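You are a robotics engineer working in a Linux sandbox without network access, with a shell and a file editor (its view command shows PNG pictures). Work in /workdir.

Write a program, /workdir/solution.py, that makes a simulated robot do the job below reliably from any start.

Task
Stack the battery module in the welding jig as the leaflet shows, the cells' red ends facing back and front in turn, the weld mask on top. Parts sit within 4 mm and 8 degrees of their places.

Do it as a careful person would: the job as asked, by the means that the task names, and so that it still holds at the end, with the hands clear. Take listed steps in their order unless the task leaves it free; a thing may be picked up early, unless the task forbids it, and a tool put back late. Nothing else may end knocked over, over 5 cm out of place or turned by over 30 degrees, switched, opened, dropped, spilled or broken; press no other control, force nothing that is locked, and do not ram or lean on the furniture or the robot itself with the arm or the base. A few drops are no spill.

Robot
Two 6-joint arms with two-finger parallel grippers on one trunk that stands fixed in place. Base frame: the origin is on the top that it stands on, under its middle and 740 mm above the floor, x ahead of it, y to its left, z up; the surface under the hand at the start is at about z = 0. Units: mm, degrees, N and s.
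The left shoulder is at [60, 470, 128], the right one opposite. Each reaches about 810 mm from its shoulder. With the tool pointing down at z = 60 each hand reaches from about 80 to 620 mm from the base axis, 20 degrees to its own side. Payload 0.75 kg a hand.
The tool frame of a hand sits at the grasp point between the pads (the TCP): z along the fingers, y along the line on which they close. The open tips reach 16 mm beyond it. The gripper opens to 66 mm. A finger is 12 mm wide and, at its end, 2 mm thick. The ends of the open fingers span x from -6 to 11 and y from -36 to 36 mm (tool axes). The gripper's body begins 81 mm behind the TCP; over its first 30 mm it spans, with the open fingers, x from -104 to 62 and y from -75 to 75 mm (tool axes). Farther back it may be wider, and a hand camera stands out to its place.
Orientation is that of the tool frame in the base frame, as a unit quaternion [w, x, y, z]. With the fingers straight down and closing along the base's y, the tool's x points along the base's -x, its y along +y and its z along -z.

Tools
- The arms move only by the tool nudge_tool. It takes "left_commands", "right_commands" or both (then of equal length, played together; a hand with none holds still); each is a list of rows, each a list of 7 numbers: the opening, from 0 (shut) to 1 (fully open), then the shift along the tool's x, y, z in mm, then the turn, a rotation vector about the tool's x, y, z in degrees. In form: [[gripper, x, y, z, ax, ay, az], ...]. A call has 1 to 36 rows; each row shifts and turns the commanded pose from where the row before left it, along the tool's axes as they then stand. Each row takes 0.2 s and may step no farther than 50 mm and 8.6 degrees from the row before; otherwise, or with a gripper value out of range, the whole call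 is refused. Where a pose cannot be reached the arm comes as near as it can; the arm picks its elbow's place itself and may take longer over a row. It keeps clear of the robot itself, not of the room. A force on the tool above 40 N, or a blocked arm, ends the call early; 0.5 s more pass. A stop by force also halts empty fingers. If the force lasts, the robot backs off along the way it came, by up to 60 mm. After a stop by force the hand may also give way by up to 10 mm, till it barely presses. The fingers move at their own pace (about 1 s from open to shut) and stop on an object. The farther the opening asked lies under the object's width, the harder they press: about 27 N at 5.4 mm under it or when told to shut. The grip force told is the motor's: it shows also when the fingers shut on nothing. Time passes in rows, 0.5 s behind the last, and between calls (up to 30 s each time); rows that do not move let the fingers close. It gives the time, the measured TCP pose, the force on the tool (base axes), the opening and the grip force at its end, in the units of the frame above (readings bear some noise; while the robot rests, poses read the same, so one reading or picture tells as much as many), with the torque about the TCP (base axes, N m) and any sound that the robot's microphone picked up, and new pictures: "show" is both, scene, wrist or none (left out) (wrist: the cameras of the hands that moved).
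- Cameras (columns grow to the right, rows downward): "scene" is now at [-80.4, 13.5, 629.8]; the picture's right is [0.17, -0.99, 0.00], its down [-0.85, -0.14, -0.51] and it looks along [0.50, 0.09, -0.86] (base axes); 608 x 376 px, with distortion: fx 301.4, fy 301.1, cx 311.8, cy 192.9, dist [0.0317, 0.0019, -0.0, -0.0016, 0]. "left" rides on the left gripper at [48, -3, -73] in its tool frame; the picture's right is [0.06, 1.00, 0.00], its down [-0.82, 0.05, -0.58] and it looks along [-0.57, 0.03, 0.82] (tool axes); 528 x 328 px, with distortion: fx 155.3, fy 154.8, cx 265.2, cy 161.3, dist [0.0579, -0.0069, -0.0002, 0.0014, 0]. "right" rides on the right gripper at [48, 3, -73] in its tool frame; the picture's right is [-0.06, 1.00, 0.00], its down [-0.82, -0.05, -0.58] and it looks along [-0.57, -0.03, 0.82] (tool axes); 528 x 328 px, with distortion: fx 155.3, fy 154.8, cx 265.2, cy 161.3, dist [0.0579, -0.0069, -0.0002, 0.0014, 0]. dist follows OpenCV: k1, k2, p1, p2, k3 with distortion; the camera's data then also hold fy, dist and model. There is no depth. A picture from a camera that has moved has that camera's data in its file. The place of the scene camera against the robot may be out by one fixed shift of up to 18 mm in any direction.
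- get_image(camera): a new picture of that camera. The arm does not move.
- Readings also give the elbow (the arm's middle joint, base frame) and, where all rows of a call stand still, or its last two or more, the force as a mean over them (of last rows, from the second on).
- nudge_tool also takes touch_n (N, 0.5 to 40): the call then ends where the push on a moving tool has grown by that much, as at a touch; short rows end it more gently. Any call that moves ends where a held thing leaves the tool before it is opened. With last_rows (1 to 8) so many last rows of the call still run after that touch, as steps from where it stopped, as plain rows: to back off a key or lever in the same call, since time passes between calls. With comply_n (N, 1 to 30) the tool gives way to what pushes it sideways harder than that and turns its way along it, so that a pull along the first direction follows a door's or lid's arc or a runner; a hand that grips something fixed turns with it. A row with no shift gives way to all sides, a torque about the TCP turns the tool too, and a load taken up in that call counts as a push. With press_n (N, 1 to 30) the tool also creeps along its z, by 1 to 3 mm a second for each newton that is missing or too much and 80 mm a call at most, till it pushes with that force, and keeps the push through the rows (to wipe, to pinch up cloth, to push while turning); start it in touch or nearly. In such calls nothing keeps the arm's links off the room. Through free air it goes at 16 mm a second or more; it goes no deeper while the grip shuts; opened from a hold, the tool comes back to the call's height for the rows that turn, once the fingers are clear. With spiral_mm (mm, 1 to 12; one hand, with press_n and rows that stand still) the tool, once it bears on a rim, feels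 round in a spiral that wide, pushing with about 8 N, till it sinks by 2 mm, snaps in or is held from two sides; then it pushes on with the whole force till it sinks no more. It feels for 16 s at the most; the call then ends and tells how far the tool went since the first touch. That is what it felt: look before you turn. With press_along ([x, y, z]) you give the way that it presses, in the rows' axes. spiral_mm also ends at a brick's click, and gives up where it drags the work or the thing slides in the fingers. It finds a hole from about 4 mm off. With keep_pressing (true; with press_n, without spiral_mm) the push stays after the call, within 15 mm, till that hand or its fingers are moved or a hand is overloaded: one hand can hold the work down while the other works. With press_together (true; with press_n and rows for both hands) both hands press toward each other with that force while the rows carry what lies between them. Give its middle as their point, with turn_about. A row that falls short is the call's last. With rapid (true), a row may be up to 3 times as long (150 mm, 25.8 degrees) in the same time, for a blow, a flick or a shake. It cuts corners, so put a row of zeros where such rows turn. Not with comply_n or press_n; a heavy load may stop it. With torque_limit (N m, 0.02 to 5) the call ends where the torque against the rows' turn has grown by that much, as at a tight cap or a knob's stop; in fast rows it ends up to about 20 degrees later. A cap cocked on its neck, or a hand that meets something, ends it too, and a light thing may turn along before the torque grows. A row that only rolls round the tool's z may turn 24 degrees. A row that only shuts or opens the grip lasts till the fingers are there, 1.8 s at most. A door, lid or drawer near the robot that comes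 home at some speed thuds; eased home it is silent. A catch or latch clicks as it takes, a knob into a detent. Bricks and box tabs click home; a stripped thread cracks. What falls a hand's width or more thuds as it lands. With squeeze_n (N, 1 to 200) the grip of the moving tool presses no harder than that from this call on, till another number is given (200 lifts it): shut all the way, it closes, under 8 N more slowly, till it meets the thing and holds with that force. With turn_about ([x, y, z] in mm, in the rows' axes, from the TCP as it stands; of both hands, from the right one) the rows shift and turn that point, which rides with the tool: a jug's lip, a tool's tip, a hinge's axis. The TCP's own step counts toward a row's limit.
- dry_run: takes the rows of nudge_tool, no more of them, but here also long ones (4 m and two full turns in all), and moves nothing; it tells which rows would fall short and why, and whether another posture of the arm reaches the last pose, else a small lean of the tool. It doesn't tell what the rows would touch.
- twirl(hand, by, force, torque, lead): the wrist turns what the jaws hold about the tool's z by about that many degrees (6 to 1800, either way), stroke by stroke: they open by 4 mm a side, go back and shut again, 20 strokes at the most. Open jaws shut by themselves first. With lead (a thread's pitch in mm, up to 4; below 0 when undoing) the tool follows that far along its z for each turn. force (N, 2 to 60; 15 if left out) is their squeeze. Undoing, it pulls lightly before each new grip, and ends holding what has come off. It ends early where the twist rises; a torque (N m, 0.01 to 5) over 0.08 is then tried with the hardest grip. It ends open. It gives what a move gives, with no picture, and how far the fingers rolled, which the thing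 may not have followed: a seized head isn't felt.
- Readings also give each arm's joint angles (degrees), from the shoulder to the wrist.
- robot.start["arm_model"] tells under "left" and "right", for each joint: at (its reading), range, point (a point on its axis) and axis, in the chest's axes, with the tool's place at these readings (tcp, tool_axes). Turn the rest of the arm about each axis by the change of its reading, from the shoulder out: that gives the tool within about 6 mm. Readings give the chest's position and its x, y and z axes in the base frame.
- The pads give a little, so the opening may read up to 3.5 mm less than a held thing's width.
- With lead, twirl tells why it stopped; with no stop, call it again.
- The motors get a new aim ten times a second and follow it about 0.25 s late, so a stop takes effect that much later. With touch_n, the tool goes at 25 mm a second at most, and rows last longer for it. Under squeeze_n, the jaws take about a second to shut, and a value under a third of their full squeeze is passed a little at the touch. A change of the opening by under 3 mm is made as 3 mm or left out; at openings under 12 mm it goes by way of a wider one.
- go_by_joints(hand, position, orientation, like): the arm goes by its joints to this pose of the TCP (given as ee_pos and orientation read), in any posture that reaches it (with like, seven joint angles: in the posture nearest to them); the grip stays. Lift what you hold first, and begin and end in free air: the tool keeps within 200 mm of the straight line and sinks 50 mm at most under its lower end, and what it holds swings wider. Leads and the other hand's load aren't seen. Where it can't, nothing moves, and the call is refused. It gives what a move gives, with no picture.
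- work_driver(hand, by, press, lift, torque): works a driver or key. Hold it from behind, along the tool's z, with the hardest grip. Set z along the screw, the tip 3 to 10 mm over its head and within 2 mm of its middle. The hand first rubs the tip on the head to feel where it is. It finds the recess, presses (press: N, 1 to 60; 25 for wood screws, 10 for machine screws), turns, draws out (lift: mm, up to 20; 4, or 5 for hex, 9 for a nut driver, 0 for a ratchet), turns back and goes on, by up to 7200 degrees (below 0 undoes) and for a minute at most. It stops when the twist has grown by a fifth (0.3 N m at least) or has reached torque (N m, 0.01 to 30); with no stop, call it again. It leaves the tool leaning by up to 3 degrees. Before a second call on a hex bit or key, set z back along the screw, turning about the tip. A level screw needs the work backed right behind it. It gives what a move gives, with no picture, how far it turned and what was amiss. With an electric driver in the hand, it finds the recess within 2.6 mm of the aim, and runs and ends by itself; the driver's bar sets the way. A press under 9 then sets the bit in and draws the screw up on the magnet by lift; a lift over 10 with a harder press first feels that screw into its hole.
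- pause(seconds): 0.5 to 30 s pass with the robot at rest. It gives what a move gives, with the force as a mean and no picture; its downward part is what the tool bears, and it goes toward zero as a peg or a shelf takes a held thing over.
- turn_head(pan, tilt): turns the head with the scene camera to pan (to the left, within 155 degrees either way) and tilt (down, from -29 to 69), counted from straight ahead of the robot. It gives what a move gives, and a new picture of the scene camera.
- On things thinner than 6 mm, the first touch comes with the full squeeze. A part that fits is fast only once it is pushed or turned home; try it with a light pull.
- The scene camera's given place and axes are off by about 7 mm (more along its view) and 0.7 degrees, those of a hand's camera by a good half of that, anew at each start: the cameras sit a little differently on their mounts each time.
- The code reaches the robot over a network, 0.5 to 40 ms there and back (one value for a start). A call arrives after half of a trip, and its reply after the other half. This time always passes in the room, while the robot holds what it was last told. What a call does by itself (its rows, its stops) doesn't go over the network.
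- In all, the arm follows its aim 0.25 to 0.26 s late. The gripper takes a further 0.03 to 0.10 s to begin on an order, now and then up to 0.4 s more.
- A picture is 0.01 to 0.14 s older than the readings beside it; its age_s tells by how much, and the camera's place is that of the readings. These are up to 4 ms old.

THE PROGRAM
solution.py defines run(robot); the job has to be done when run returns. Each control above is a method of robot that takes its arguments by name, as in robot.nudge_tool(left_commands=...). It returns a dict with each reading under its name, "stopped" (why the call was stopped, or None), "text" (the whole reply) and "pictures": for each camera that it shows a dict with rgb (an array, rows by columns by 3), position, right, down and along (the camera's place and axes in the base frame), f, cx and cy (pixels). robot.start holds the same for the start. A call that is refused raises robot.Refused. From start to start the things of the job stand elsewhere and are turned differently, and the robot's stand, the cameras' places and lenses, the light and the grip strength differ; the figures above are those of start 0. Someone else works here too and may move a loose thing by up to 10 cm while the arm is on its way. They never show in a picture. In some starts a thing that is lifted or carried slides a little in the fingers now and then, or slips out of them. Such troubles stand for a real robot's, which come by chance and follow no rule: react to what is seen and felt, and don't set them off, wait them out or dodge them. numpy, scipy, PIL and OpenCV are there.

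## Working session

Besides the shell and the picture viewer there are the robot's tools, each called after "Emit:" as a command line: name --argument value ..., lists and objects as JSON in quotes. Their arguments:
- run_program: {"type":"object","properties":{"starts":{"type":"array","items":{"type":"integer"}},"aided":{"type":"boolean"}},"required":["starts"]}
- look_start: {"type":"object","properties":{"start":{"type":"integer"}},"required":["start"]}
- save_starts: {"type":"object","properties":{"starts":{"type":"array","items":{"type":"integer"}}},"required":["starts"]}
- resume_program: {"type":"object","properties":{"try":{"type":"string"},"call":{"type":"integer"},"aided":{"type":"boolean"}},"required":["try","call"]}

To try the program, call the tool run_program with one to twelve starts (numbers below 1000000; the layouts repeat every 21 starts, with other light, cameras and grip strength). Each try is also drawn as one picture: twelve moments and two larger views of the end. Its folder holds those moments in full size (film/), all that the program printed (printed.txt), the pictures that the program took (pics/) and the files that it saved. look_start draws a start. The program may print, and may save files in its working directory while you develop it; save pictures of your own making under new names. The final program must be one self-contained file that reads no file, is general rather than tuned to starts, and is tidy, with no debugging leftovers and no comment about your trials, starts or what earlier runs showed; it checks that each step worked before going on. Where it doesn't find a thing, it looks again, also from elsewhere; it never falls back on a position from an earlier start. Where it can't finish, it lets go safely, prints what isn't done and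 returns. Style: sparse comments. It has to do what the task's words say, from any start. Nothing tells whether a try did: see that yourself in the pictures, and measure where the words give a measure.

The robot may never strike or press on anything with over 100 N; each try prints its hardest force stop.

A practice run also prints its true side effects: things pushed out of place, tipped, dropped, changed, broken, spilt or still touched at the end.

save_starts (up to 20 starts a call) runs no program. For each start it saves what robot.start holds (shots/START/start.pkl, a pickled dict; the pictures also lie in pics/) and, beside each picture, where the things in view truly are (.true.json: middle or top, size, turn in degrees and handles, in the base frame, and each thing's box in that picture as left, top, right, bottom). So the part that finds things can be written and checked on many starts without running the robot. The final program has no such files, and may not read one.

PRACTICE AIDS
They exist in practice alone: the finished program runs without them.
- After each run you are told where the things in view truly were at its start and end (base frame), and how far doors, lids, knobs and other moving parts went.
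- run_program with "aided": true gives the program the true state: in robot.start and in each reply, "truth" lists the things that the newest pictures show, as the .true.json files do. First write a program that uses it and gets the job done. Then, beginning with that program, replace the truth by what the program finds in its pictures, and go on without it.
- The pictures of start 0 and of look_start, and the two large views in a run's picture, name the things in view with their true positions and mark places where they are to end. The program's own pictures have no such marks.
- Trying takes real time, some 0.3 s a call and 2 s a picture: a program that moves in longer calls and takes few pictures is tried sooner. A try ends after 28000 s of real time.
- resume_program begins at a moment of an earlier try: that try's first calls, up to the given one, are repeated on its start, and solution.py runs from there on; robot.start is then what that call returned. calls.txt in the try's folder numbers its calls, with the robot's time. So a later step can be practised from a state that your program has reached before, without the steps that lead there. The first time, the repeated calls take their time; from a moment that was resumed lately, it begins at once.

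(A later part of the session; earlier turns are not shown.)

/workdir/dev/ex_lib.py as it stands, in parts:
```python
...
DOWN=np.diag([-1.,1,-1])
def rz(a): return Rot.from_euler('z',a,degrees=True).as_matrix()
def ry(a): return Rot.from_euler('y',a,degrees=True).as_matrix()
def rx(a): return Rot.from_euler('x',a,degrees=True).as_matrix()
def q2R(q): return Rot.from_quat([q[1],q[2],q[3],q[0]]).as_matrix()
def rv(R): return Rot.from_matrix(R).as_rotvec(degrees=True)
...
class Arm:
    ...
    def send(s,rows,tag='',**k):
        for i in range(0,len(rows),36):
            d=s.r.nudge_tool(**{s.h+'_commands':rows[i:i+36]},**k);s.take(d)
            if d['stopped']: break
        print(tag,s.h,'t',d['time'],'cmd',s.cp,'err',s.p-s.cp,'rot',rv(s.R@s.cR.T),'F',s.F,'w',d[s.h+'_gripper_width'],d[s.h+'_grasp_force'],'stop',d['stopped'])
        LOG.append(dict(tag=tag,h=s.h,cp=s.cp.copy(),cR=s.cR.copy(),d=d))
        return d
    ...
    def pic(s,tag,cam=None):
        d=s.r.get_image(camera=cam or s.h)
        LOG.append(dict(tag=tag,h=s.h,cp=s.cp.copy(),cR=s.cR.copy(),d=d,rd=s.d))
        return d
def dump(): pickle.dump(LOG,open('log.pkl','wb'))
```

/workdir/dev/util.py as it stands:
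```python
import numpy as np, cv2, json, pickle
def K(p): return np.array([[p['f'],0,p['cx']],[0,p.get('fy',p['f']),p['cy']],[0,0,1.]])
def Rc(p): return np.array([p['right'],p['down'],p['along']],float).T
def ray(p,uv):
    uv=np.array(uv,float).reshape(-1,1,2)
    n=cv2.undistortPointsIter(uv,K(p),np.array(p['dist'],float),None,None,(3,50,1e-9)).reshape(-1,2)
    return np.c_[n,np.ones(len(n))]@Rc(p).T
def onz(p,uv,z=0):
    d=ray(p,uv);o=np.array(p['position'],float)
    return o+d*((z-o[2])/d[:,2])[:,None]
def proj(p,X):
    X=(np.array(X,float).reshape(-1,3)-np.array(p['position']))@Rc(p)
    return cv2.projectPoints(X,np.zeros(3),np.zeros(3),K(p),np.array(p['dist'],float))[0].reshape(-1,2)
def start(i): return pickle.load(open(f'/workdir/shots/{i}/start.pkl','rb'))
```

View /workdir/pics/a.png

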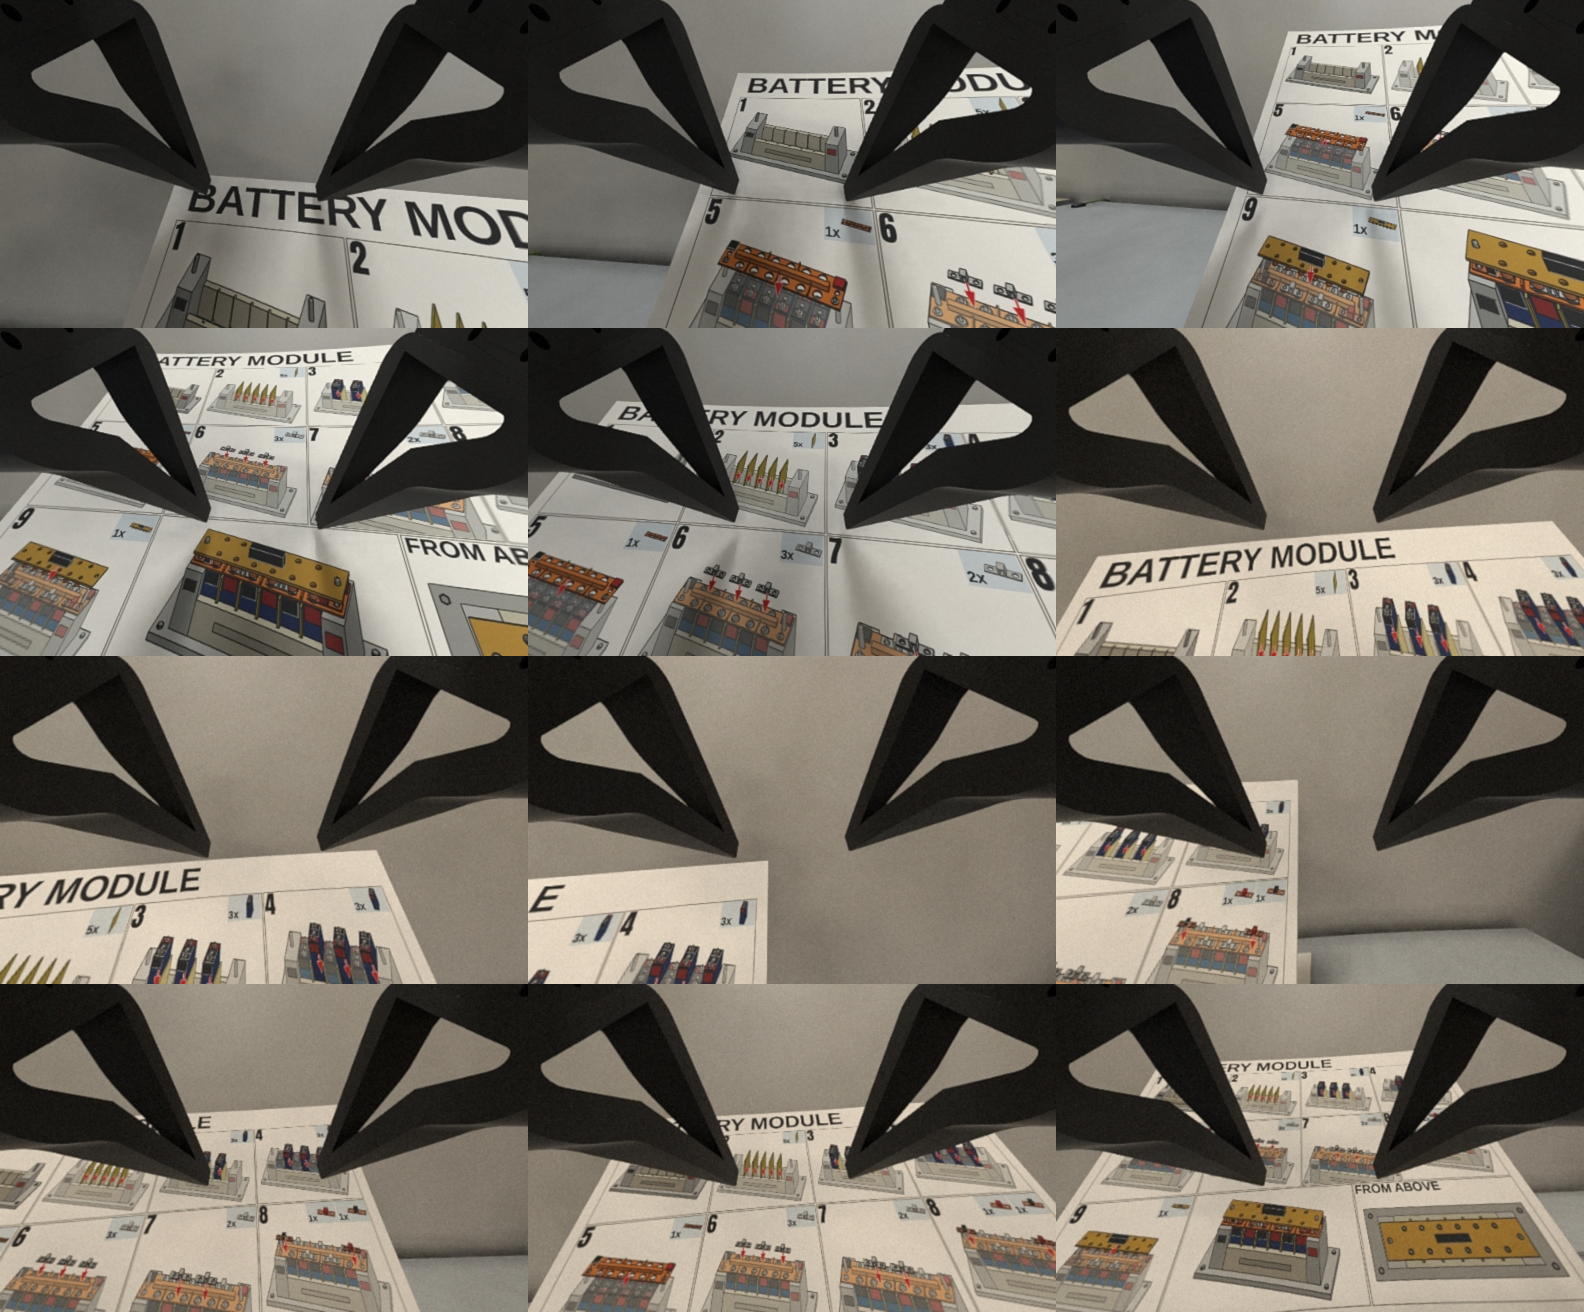

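```bash
cd /workdir; python3 -c "
import cv2,numpy as np,pickle
L=pickle.load(open('runs/004_start18/log.pkl','rb'))
ims={l['tag']+l['h']:list(l['d']['pictures'].values())[0]['rgb'][::-1,::-1,::-1] for l in L if l['tag'].startswith('leaf_')}
def c(k,x,y,w=150,h=100):
    im=ims[k][y:y+h,x:x+w].astype(float);im=np.clip(im/np.percentile(im,97,axis=(0,1))*245,0,255).astype('uint8')
    return cv2.resize(im,(600,400),interpolation=cv2.INTER_CUBIC)
v=[c('leaf_-155_275right',110,228),c('leaf_-155_275right',260,228),c('leaf_-282_275right',80,228),
c('leaf_98_170left',180,228),c('leaf_-27_170left',130,222),c('leaf_-155_170right',120,228),
c('leaf_-282_170right',80,228),c('leaf_-155_170right',250,222),c('leaf_-27_70left',160,195,210,133)]
cv2.imwrite('pics/a.png',np.vstack([np.hstack(v[j*3:j*3+3]) for j in range(3)]))
"
```

```text
(no output)
```

View /workdir/pics/a.png

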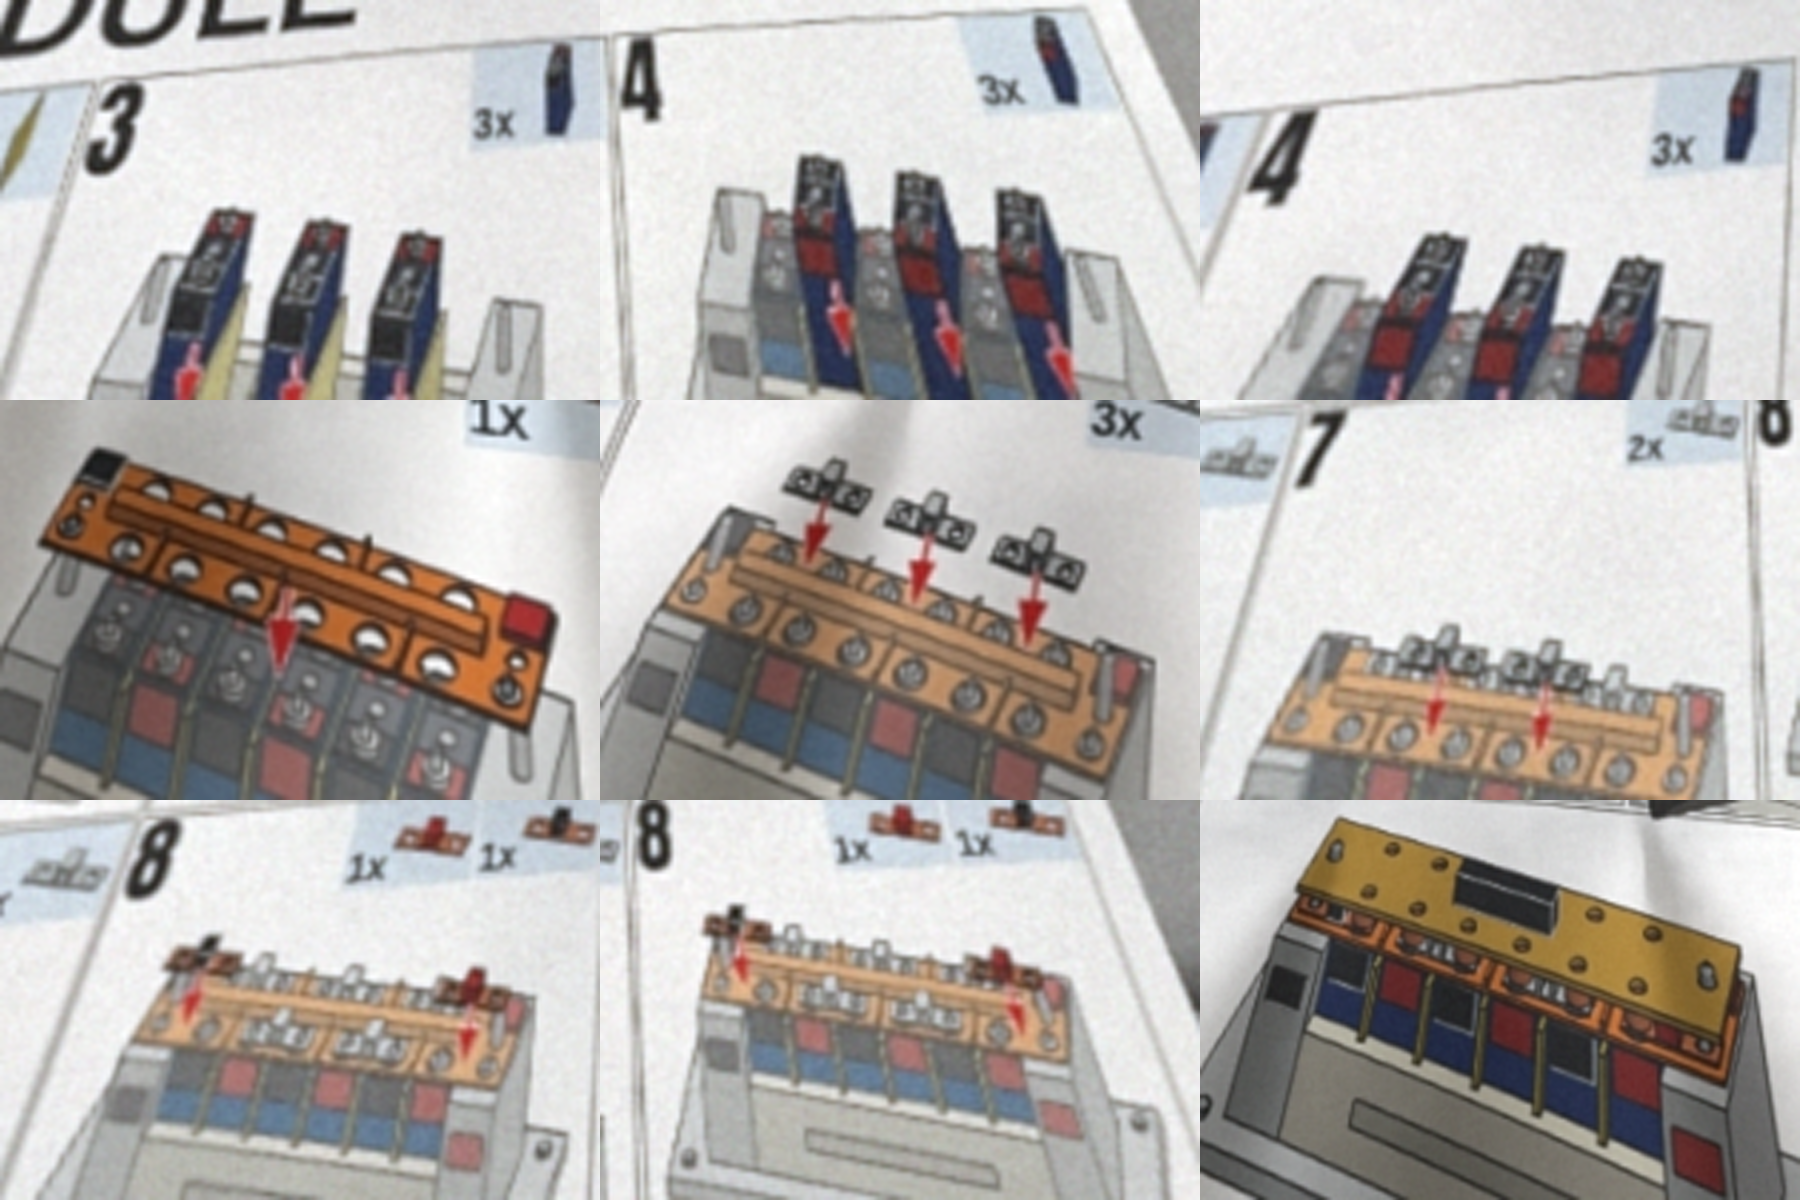

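```bash
cd /workdir; cat > dev/kin.py <<'EOF'
class Kin:
    J=[0,1,3,4,5,6]
    def __init__(s,m,chest=(0,0,128.)):
        s.q0=np.array(m['at'])[s.J];s.pt=np.array(m['point'])[s.J]+chest
        s.ax=np.array(m['axis'])[s.J];s.ax/=np.linalg.norm(s.ax,axis=1)[:,None]
        s.lim=np.array(m['range'])[s.J]
        s.p0=np.array(m['tcp'])+chest
        u,_,v=np.linalg.svd(np.array(m['tool_axes']).T);s.R0=u@v
    def fk(s,q,jac=False):
        R=np.eye(3);t=np.zeros(3);A=[];P=[]
        for a,p,d in zip(s.ax,s.pt,np.radians(q-s.q0)):
            A.append(R@a);P.append(R@p+t)
            Ri=cv2.Rodrigues(a*d)[0];t=t+R@(p-Ri@p);R=R@Ri
        p=R@s.p0+t
        if not jac: return p,R@s.R0
        A=np.array(A);J=np.vstack([np.cross(A,p-np.array(P)).T*np.pi/180,A.T])
        return p,R@s.R0,J
    def ik(s,p,R,q):
        q=np.array(q,float);W=np.array([1,1,1,3,3,3.])
        for _ in range(60):
            pp,RR,J=s.fk(q,True);e=np.r_[p-pp,rv(R@RR.T)]*W
            if np.abs(e).max()<1e-3: break
            J=J*W[:,None];d=np.linalg.solve(J.T@J+.02*np.eye(6),J.T@e)
            q=np.clip(q+d*min(1,15/np.abs(d).max()),s.lim[:,0],s.lim[:,1])
        return q,np.abs(e).max()
EOF
cat dev/ex_lib.py dev/kin.py > /tmp/t.py; cat >> /tmp/t.py <<'EOF'
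for run,st in (('003_start0',0),('004_start18',18)):
    S=pickle.load(open(f'shots/{st}/start.pkl','rb'))
    L=pickle.load(open(f'runs/{run}/log.pkl','rb'))
    K={h:Kin(S['arm_model'][h]) for h in ('left','right')}
    for l in L[10::3]:
        d=l['d']
        if 'time' not in d or 'h' not in l: continue
        h=l['h'];q=np.array(d[h+'_joint angles'])[Kin.J]
        p,R=K[h].fk(q)
        print(h,q,p-d[h+'_ee_pos'],rv(R@q2R(d[h+'_orientation']).T))
for h in K:
    k=K[h];print(h,'zero');
    print(k.fk(np.array([0,0,90,0,90,0.])))
    R=np.eye(3);t=np.zeros(3)
    for a,p,d in zip(k.ax,k.pt,np.radians(np.array([0,0,90,0,90,0.])-k.q0)):
        print(np.round(R@a,3).tolist(),R@p+t)
        Ri=cv2.Rodrigues(a*d)[0];t=t+R@(p-Ri@p);R=R@Ri
k=K['left']
for z in (0,150,250,300):
  for tilt in (0,15,30):
    best=0
    for r in range(80,800,10):
        q,e=k.ik(np.array([60+r,470,z]),ry(-tilt)@DOWN,[0,0,90,0,90,0])
        if e<.1:
            if best==0: lo=r
            best=r
    print(z,tilt,lo,best)
EOF
python3 /tmp/t.py
```

```text
left [ 31.2  -6.9  87.7   0.  100.7  31. ] [ 0.2 -0.4  0.1] [-0. -0. -0.]
right [ 30.  -13.7  90.9   0.4 102.7  30.1] [ 0.3 -0.2 -0.1] [ 0.   0.1 -0.1]
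left [ 30.   23.3  77.1 -12.6  61.4  34. ] [-0.1 -0.2 -0.6] [0.  0.1 0. ]
left [ 40.7  36.8  53.6 -15.3  72.9  42.8] [ 0.  -0.2  0.6] [-0.1 -0.  -0.1]
left [ 41.7  35.2  63.8 -16.4  66.   46.1] [-0.5  0.2 -1. ] [0.1 0.1 0.1]
right [ 55.2  25.1  43.5 -18.5  97.7  50.5] [-0.3  0.2 -0.3] [-0.   0.1  0. ]
right [ 51.3  26.9  63.9 -17.9  76.1  53.6] [ 0.  -0.2  0.3] [ 0.   0.1 -0. ]
left [ 61.6  52.2  27.4 -43.8  76.1  62.8] [-0.4 -0.  -0.1] [-0. -0.  0.]
right [ 57.1  46.5  14.4 -39.6  88.   47.4] [ 0.2 -0.3  0.4] [ 0.  -0.  -0.1]
right [ 46.8  13.8  73.  -38.9  61.6  55.8] [-0.1  0.3 -0.6] [-0.1  0.2 -0. ]
right [ 52.5   6.7  98.5 -50.   52.   76.4] [ 0.1 -0.2  0.5] [-0.  -0.1 -0. ]
left zero
(array([419.7, 470. , 228.3]), array([[-1., -0.,  0.],
       [-0.,  1.,  0.],
       [-0.,  0., -1.]]))
[0.0, 0.0, -1.0] [ 60. 470.  80.]
[0.0, 1.0, 0.0] [ 60. 470. 128.]
[0.0, 1.0, -0.0] [119.6 470.  428. ]
[-1.0, -0.0, 0.0] [319.6 470.  428.1]
[-0.0, 1.0, 0.0] [419.6 470.  428. ]
[-0.0, -0.0, 1.0] [419.6 470.  323.3]
right zero
(array([ 419.6, -470. ,  228.3]), array([[-1.,  0.,  0.],
       [ 0.,  1.,  0.],
       [-0.,  0., -1.]]))
[0.0, 0.0, 1.0] [  60. -470.   80.]
[0.0, 1.0, 0.0] [  60. -470.  128.]
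[0.0, 1.0, 0.0] [ 119.5 -470.   428.1]
[1.0, -0.0, 0.0] [ 319.5 -470.   428. ]
[0.0, 1.0, 0.0] [ 419.5 -470.   428. ]
[0.0, 0.0, -1.0] [ 419.5 -470.   323.3]
0 0 80 600
0 15 80 650
0 30 160 700
150 0 80 560
150 15 80 610
150 30 80 670
250 0 80 510
250 15 80 560
250 30 80 620
300 0 80 470
300 15 80 530
300 30 80 590
```

```bash
cd /workdir; python3 -c "
import sys;sys.path.insert(0,'dev')
from util import *
np.set_printoptions(precision=0,suppress=True)
C={0:[(234,213),(367,233)],1:[(290,214),(403,217)],2:[(875,229),(983,231)],3:[(1479,206),(1590,210)],4:[(243,631),(355,611)],5:[(871,618),(976,624)],6:[(1474,589),(1587,590)],7:[(246,958),(361,966)],8:[(823,981),(963,984)],9:[(1465,963),(1589,971)],10:[(243,268),(355,249)],11:[(845,198),(983,185)],12:[(1511,213),(1617,234)],13:[(238,571),(351,577)],14:[(860,585),(986,581)],15:[(1475,579),(1581,576)],16:[(243,983),(378,989)],17:[(857,985),(963,973)],18:[(1486,968),(1595,972)]}
for i,c in C.items():
    c=np.array(c)%[608,376]
    a,b=onz(start(i)['pictures']['scene'],c)
    u=(a-b)/np.linalg.norm(a-b);m=(a+b)/2+52*np.array([u[1],-u[0],0])
    r=lambda dy,s:np.hypot(m[0]-60,m[1]+dy-s)
    print(i,m[:2],'len %.0f yaw %.1f'%(np.linalg.norm(a-b),np.degrees(np.arctan2(-u[0],u[1]))),' right arm r slot5 %.0f slot1 %.0f | left arm r cell1 %.0f cell6 %.0f'%(r(-65,-470),r(65,-470),r(82,470),r(-82,470)))
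"

```

```text
0 [256.  91.] len 309 yaw 0.3  right arm r slot5 533 slot1 656 | left arm r cell1 356 cell6 501
1 [214. -85.] len 310 yaw 0.1  right arm r slot5 355 slot1 475 | left arm r cell1 498 cell6 656
2 [199. -22.] len 308 yaw -0.3  right arm r slot5 407 slot1 531 | left arm r cell1 433 cell6 590
3 [249.   8.] len 302 yaw 1.6  right arm r slot5 454 slot1 575 | left arm r cell1 424 cell6 576
4 [256. -36.] len 312 yaw 0.3  right arm r slot5 418 slot1 536 | left arm r cell1 467 cell6 620
5 [258.  16.] len 304 yaw 0.4  right arm r slot5 465 slot1 585 | left arm r cell1 421 cell6 571
6 [252. -13.] len 304 yaw -1.2  right arm r slot5 437 slot1 557 | left arm r cell1 444 cell6 596
7 [228.  75.] len 299 yaw 3.9  right arm r slot5 508 slot1 633 | left arm r cell1 356 cell6 506
8 [258.  81.] len 309 yaw 1.8  right arm r slot5 525 slot1 647 | left arm r cell1 365 cell6 511
9 [151.  24.] len 305 yaw 0.6  right arm r slot5 438 slot1 566 | left arm r cell1 375 cell6 536
10 [251. -29.] len 313 yaw 0.4  right arm r slot5 422 slot1 541 | left arm r cell1 458 cell6 611
11 [261. -29.] len 314 yaw -0.2  right arm r slot5 426 slot1 544 | left arm r cell1 463 cell6 615
12 [251. -22.] len 302 yaw 0.1  right arm r slot5 428 slot1 547 | left arm r cell1 453 cell6 605
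13 [258.  71.] len 306 yaw 0.3  right arm r slot5 516 slot1 638 | left arm r cell1 374 cell6 520
14 [239. -21.] len 311 yaw -0.1  right arm r slot5 423 slot1 544 | left arm r cell1 447 cell6 600
15 [259. -21.] len 304 yaw -1.1  right arm r slot5 433 slot1 551 | left arm r cell1 455 cell6 606
16 [240.  15.] len 304 yaw -0.8  right arm r slot5 457 slot1 579 | left arm r cell1 414 cell6 566
17 [238. -18.] len 310 yaw -0.4  right arm r slot5 426 slot1 547 | left arm r cell1 444 cell6 597
18 [158. -32.] len 304 yaw -1.2  right arm r slot5 386 slot1 513 | left arm r cell1 431 cell6 592
```

```bash
cd /workdir
cat dev/ex_lib.py dev/kin.py > dev/ex_lib2.py; cat >> dev/ex_lib2.py <<'EOF'
def mk(robot):
    out=[]
    for h in ('left','right'):
        A=Arm(robot,h);A.k=Kin(robot.start['arm_model'][h]);A.q=np.array(robot.start[h+'_joint angles'])[Kin.J];out.append(A)
    return out
def goj(A,p,R,tag='',hold=1,**k):
    p=np.array(p,float)
    q0,_=A.k.ik(A.cp,A.cR,A.q);q,e=A.k.ik(p,R,q0)
    if e>.1 or q[2]<18: print('unreachable',tag,p);return False
    n=int(max(np.linalg.norm(p-A.cp)/25,np.linalg.norm(rv(R@A.cR.T))/6,np.abs(q-q0).max()/7))+1
    rows=[];p0=A.cp.copy();R0=A.cR.copy();w=rv(R0.T@R)
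    for i in range(1,n+1):
        pp,RR=A.k.fk(q0+(q-q0)*i/n)
        pp[2]=max(pp[2],min(p0[2],p[2]))
        rows+=A.rows(pp,RR,45,8)
    A.q=q;A.send(rows+[[A.g,0,0,0,0,0,0]]*hold,tag,**k);return True
def tool(yaw=0,fwd=0,side=0): return rz(yaw)@rx(side)@ry(-fwd)@DOWN
def view(A,target,dist,yaw,fwd,tag,off=20):
    R=tool(yaw,fwd)
    d=R@ry(-(35-off))@np.array([0,0,1.])
    p=np.array(target)-d*dist-R@np.array([48,0,-73.])
    if goj(A,p,R,tag): A.pic('pic_'+tag)
EOF
cat dev/ex_lib2.py > solution.py; cat >> solution.py <<'EOF'
def run(robot):
    L,R=mk(robot)
    goj(R,[300,-350,300],DOWN)
    J=np.array([256,91,50.])
    for i,(dy,dist,yaw,fwd) in enumerate([(0,230,0,0),(0,260,0,20),(0,250,-45,10),(0,250,-90,10),(0,230,-120,10),(60,200,-90,0),(60,220,60,0),(30,240,30,10)]):
        view(L,J+[0,dy,0],dist,yaw,fwd,f'jig{i}')
    goj(L,[256,91,200],DOWN)
    for i,(x,y,z) in enumerate([(290,91,130),(290,91,90),(270,110,90)]):
        goj(L,[x,y,z],DOWN);L.pic(f'pic_jigc{i}')
    goj(L,[256,91,220],DOWN)
    goj(L,[270,205,185],DOWN);L.pic('pic_post')
    goj(L,[270,205,240],DOWN)
    for i,(x,y,z,yaw) in enumerate([(400,391,170,0),(365,370,170,-90),(330,391,200,0),(420,440,200,-60)]):
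        goj(L,[x,y,z],tool(yaw));L.pic(f'pic_cell{i}')
    goj(L,[250,460,200],DOWN)
    for i,(x,y,z,yaw) in enumerate([(270,460,120,-12),(260,460,70,-12),(243,420,90,-100)]):
        goj(L,[x,y,z],tool(yaw));L.pic(f'pic_mask{i}')
    goj(L,[150,330,150],tool(-60))
    for i,(x,y,z,yaw) in enumerate([(150,340,50,-45),(160,335,70,-100)]):
        goj(L,[x,y,z],tool(yaw));L.pic(f'pic_term{i}')
    goj(L,[200,300,250],tool(-60))
    goj(L,[250,120,260],tool(-80,50))
    for i,yaw in enumerate([0,90,45]):
        goj(R,[250,-110,230],tool(yaw));L.pic(f'pic_grip{i}')
    dump()
EOF
```

```text
(no output)
```

Emit:
run_program --starts '[0]'

```text
start 0: the program ran to its end; ended at 79 s after 56 calls; force stops 0; side effects: none; picture: runs/005_start0/film.png
truly, at the start (base frame, mm): small battery cell middle [363.0, 453.0, 65.0], turned -88.0 degrees; small battery cell middle [365.0, 391.0, 65.0], turned -88.0 degrees; small battery cell middle [368.0, 329.0, 65.0], turned -88.0 degrees; small battery cell middle [467.0, 457.0, 65.0], turned -88.0 degrees; small battery cell middle [469.0, 395.0, 65.0], turned -88.0 degrees; small battery cell middle [472.0, 333.0, 65.0], turned -88.0 degrees; insulating plate middle [412.0, -143.0, 57.0], turned -92.0 degrees; insulating plate middle [411.0, -179.0, 57.0], turned -92.0 degrees; insulating plate middle [410.0, -215.0, 57.0], turned -92.0 degrees; insulating plate middle [408.0, -251.0, 57.0], turned -92.0 degrees; insulating plate middle [407.0, -287.0, 57.0], turned -92.0 degrees; link carrier middle [169.0, -305.0, 7.0], turned -166.0 degrees; cell link middle [319.0, 43.0, 8.0], turned 73.0 degrees; cell link middle [434.0, 15.0, 8.0], turned -130.0 degrees; cell link middle [259.0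, -181.0, 8.0], turned 126.0 degrees; cell link middle [417.0, -82.0, 8.0], turned 140.0 degrees
truly, at the end (base frame, mm): small battery cell middle [363.0, 453.0, 65.0], turned -88.0 degrees; small battery cell middle [365.0, 391.0, 65.0], turned -88.0 degrees; small battery cell middle [368.0, 329.0, 65.0], turned -88.0 degrees; small battery cell middle [467.0, 457.0, 65.0], turned -88.0 degrees; small battery cell middle [469.0, 395.0, 65.0], turned -88.0 degrees; small battery cell middle [472.0, 333.0, 65.0], turned -88.0 degrees; insulating plate middle [412.0, -143.0, 57.0], turned -92.0 degrees; insulating plate middle [411.0, -179.0, 57.0], turned -92.0 degrees; insulating plate middle [410.0, -215.0, 57.0], turned -92.0 degrees; insulating plate middle [408.0, -251.0, 57.0], turned -92.0 degrees; insulating plate middle [407.0, -287.0, 57.0], turned -92.0 degrees; link carrier middle [169.0, -305.0, 7.0], turned -166.0 degrees; cell link middle [319.0, 43.0, 8.0], turned 73.0 degrees; cell link middle [434.0, 15.0, 8.0], turned -130.0 degrees; cell link middle [259.0, -181.0, 8.0], turned 126.0 degrees; cell link middle [417.0, -82.0, 8.0], turned 140.0 degrees
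rot [ 0.  -0.7 -0. ] F [ 0.4 -0.9  1.9] w 66.0 0.1 stop None
 left t 28.1 cmd [290.  91.  90.] err [ 1.  -0.6  4.8] rot [-0.1 -0.7 -0.1] F [-0.2 -0.6  1.7] w 66.0 0.0 stop None
 left t 29.2 cmd [270. 110.  90.] err [ 5.4  0.2 -3.5] rot [ 0.5 -0.3  0. ] F [ 4.1 -4.4  0.4] w 66.0 0.1 stop None
 left t 31.2 cmd [256.  91. 220.] err [ 2.2  1.1 -8.6] rot [ 1.6  0.2 -0.1] F [ 0.4  0.2 -2.6] w 66.0 0.0 stop None
 left t 32.9 cmd [270. 205. 185.] err [ 1.1 -2.5 -0.7] rot [ 0.6 -0.1 -0.1] F [ 2.3 -3.7  0.4] w 66.0 0.1 stop None
 left t 34.2 cmd [270. 205. 240.] err [ 0.2 -0.4 -6.5] rot [ 1.1  0.3 -0.1] F [-1.2  0.3 -2.3] w 66.0 0.1 stop None
 left t 37.0 cmd [400. 391. 170.] err [ 2.  -2.9  3.6] rot [-0.5 -0.5 -0. ] F [ 1.5 -0.4  2.5] w 66.0 0.0 stop None
 left t 40.9 cmd [365. 370. 170.] err [ 2.7 -0.1 -0.1] rot [-0.4  0.4  0.4] F [ 4.7 -1.4  0.7] w 66.0 0.0 stop None
 left t 44.7 cmd [330. 391. 200.] err [ 1.8 -1.4 -0.9] rot [-0.6  0.  -0.7] F [ 3.3 -0.9  1.6] w 66.0 0.0 stop None
 left t 47.6 cmd [420. 440. 200.] err [-2.7 -2.5  0.4] rot [-0.5  0.5 -0. ] F [-4.3  0.7 -2. ] w 66.0 0.1 stop None
 left t 50.5 cmd [250. 460. 200.] err [ 3.7 -0.1  1.3] rot [-0.6 -0.3 -0.3] F [ 4.1 -0.6  2.9] w 66.0 0.1 stop None
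 left t 52.1 cmd [270. 460. 120.] err [ 1.1 -0.8  3.6] rot [-0.5 -0.6  0.2] F [ 1.3 -0.8  1.8] w 66.0 0.0 stop None
 left t 53.4 cmd [260. 460.  70.] err [ 3.2 -0.4  4.8] rot [-0.5 -0.5  0.2] F [0.8 1.1 2. ] w 66.0 0.1 stop None
 left t 57.1 cmd [243. 420.  90.] err [-1.6  0.7 -1. ] rot [-0.5  0.4  0.4] F [ 1.8  0.1 -1.9] w 66.0 0.1 stop None
 left t 60.4 cmd [150. 330. 150.] err [ 0.2  3.1 -3.2] rot [ 0.3 -0.2 -0.1] F [ 0.3  0.9 -3.1] w 66.0 0.1 stop None
 left t 62.1 cmd [150. 340.  50.] err [ 2.8 -2.2  2.1] rot [-0.6 -0.8 -0.8] F [ 0.5 -0.6  2.9] w 66.0 0.1 stop None
 left t 64.9 cmd [160. 335.  70.] err [-0.6  2.8 -1.9] rot [ 0.2 -0.3 -0.2] F [-1.5  1.1 -2.5] w 66.0 0.0 stop None
 left t 67.2 cmd [200. 300. 250.] err [-1.6  1.6 -2.1] rot [ 0.2 -0.4 -0.7] F [-1.8  1.8 -2.9] w 66.0 0.1 stop None
 left t 69.7 cmd [250. 120. 260.] err [1.3 1.1 1.4] rot [ 0.1 -0.5  0.3] F [0.3 0.9 2.5] w 66.0 0.1 stop None
 right t 72.6 cmd [ 250. -110.  230.] err [-1.2 -4.5  1.4] rot [-0.   0.   0.1] F [-1.6 -4.9 -2.4] w 66.0 0.1 stop None
 right t 76.4 cmd [ 250. -110.  230.] err [-0.4 -3.3  0.7] rot [-0.2  0.  -0.6] F [-2.7 -5.1 -3.2] w 66.0 0.0 stop None
 right t 78.7 cmd [ 250. -110.  230.] err [-0.  -2.7  0.7] rot [-0.1 -0.   0.3] F [-2.1 -4.5 -2.6] w 66.0 0.2 stop None
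```

```bash
cd /workdir; cat >> dev/util.py <<'EOF'
def load(run): return pickle.load(open(f'/workdir/runs/{run}/log.pkl','rb'))
def pics(run): return {l['tag'][4:]:list(l['d']['pictures'].values())[0] for l in load(run) if l['tag'].startswith('pic_')}
def montage(ims,cols,out='/workdir/pics/a.png',labels=None,s=1):
    v=[]
    for i,im in enumerate(ims):
        im=np.ascontiguousarray(im[:,:,::-1])
        if s!=1: im=cv2.resize(im,None,fx=s,fy=s,interpolation=cv2.INTER_CUBIC if s>1 else cv2.INTER_AREA)
        if labels: cv2.putText(im,str(labels[i]),(5,im.shape[0]-8),0,.55,(0,255,255),1)
        v.append(im)
    while len(v)%cols: v.append(v[0]*0)
    cv2.imwrite(out,np.vstack([np.hstack(v[j:j+cols]) for j in range(0,len(v),cols)]))
EOF
python3 -c "
import sys;sys.path.insert(0,'dev')
from util import *
P=pics('005_start0');k=list(P)
montage([P[a]['rgb'] for a in k[:12]],3,labels=k)
montage([P[a]['rgb'] for a in k[12:]],3,'pics/b.png',labels=k[12:])
"
```

```text
(no output)
```

View /workdir/pics/a.png

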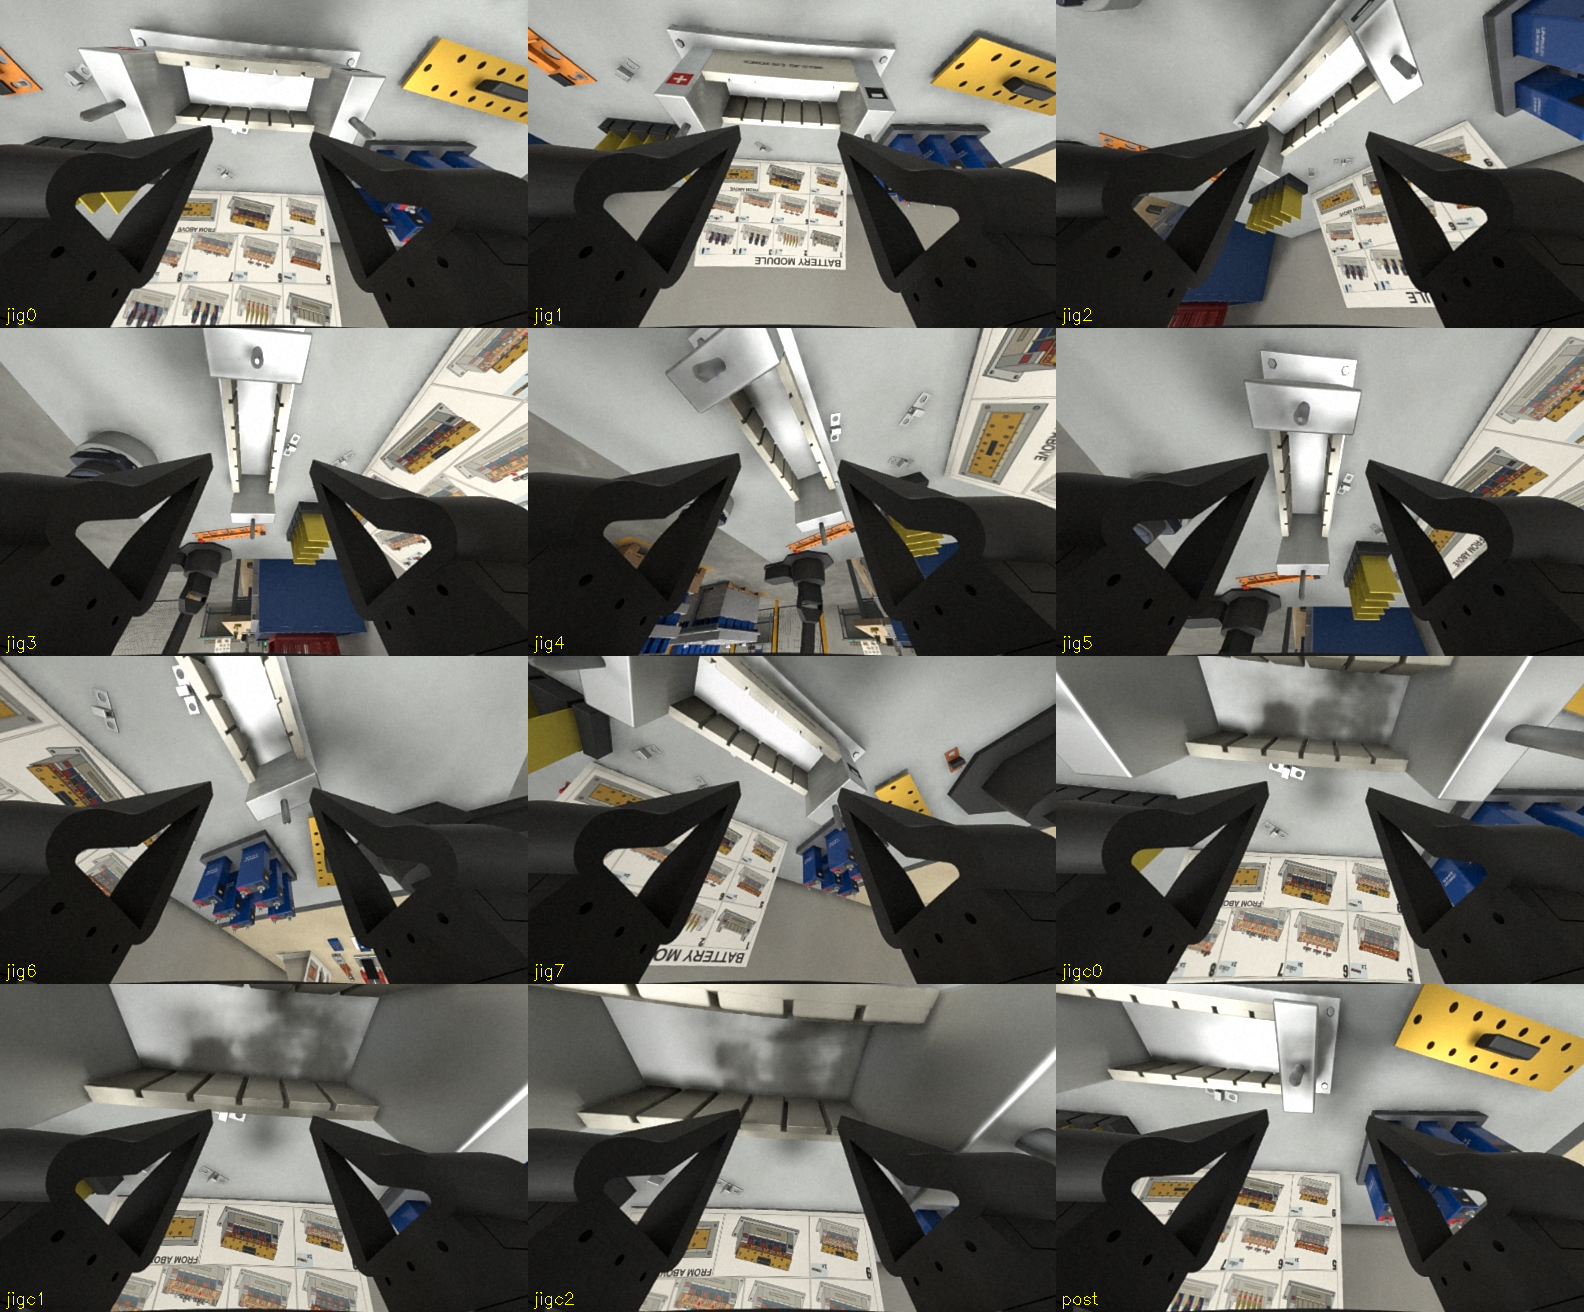

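View /workdir/pics/b.png

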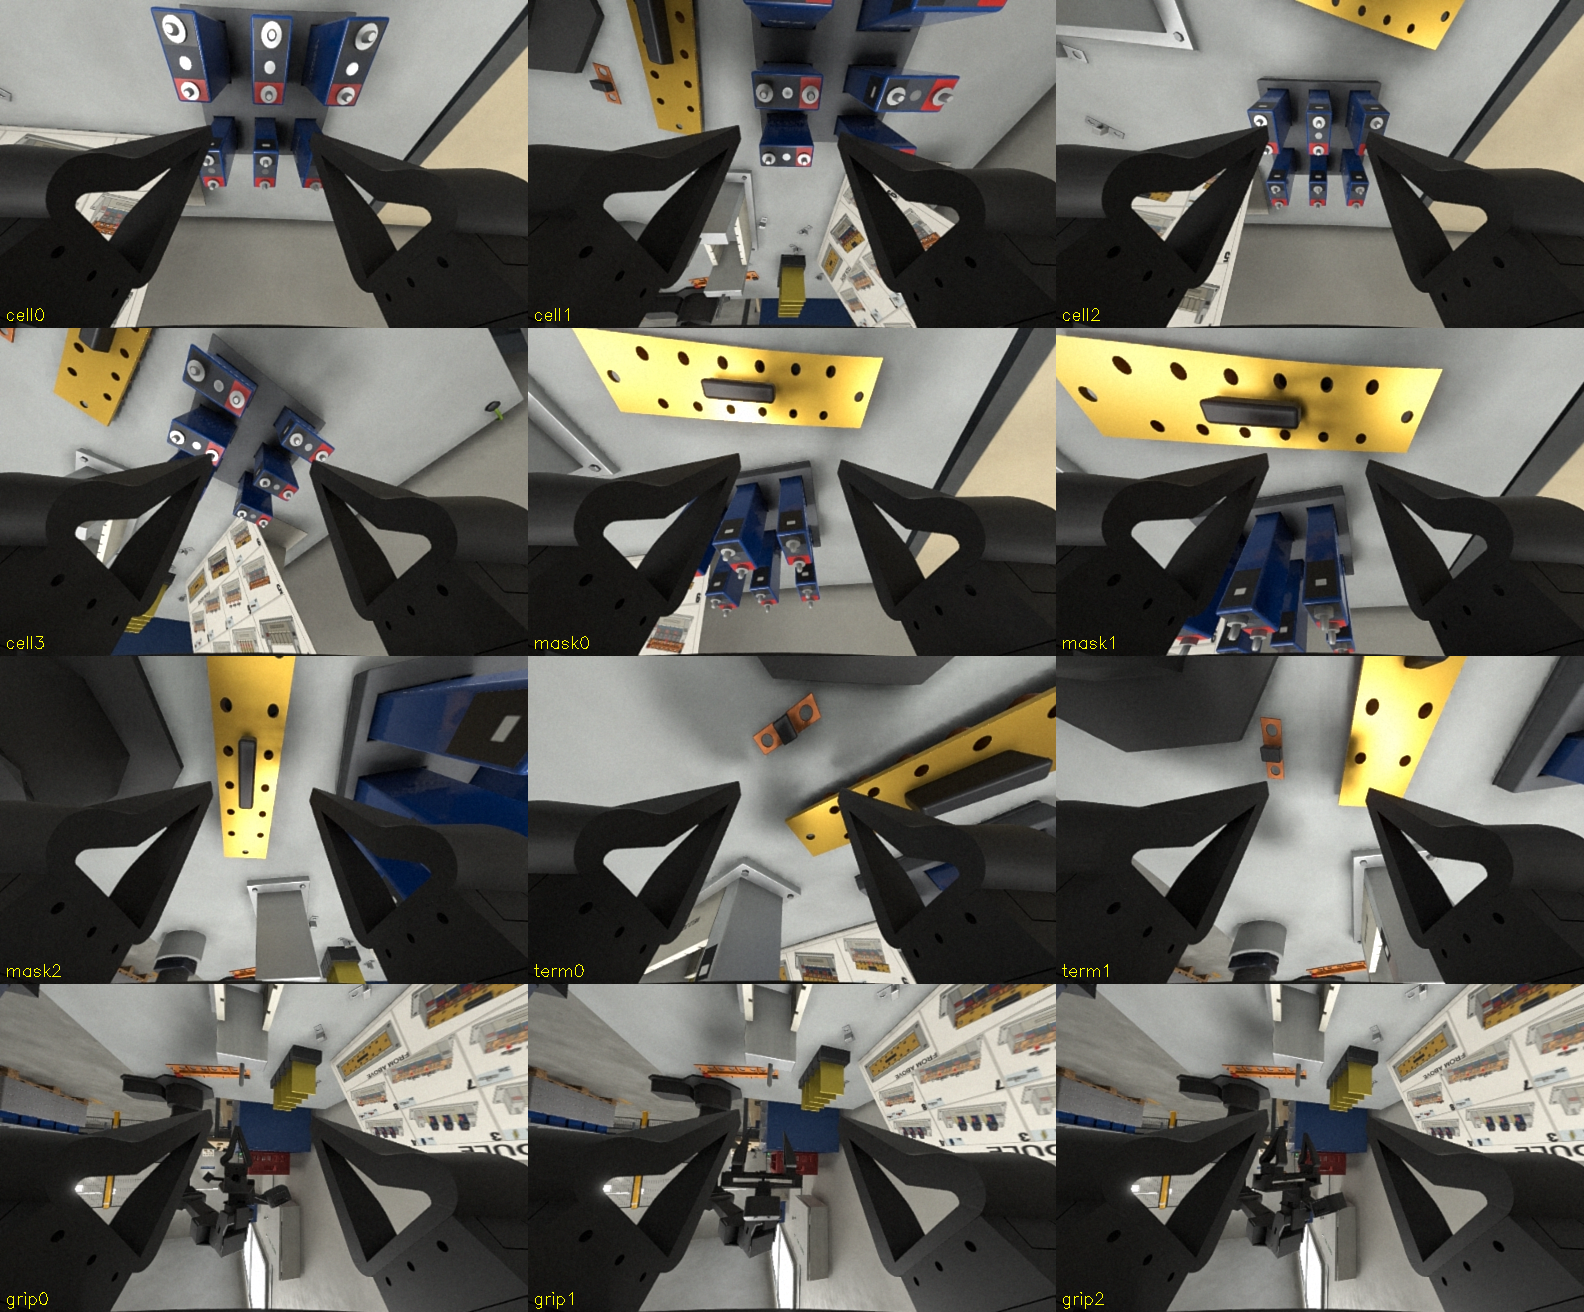

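```bash
cd /workdir; cat >> dev/util.py <<'EOF'
def zoom(im,x,y,w,h,s,grid=20):
    c=cv2.resize(im[y:y+h,x:x+w],None,fx=s,fy=s,interpolation=cv2.INTER_CUBIC)
    for gx in range((x//grid+1)*grid,x+w,grid):
        X=int((gx-x+.5)*s);cv2.line(c,(X,0),(X,8),(255,0,255),1);cv2.putText(c,str(gx),(X-12,20),0,.4,(255,0,255),1)
    for gy in range((y//grid+1)*grid,y+h,grid):
        Y=int((gy-y+.5)*s);cv2.line(c,(0,Y),(8,Y),(255,0,255),1);cv2.putText(c,str(gy),(10,Y+4),0,.4,(255,0,255),1)
    return c
EOF
python3 -c "
import sys;sys.path.insert(0,'dev')
from util import *
P=pics('005_start0');k=list(P)
montage([zoom(P['jig0']['rgb'],70,10,340,140,5),zoom(P['jig1']['rgb'],90,10,340,140,5)],1)
montage([zoom(P['jig5']['rgb'],170,10,170,280,5),zoom(P['post']['rgb'],140,0,170,280,5)],2,'pics/b.png')
"
```

```text
(no output)
```

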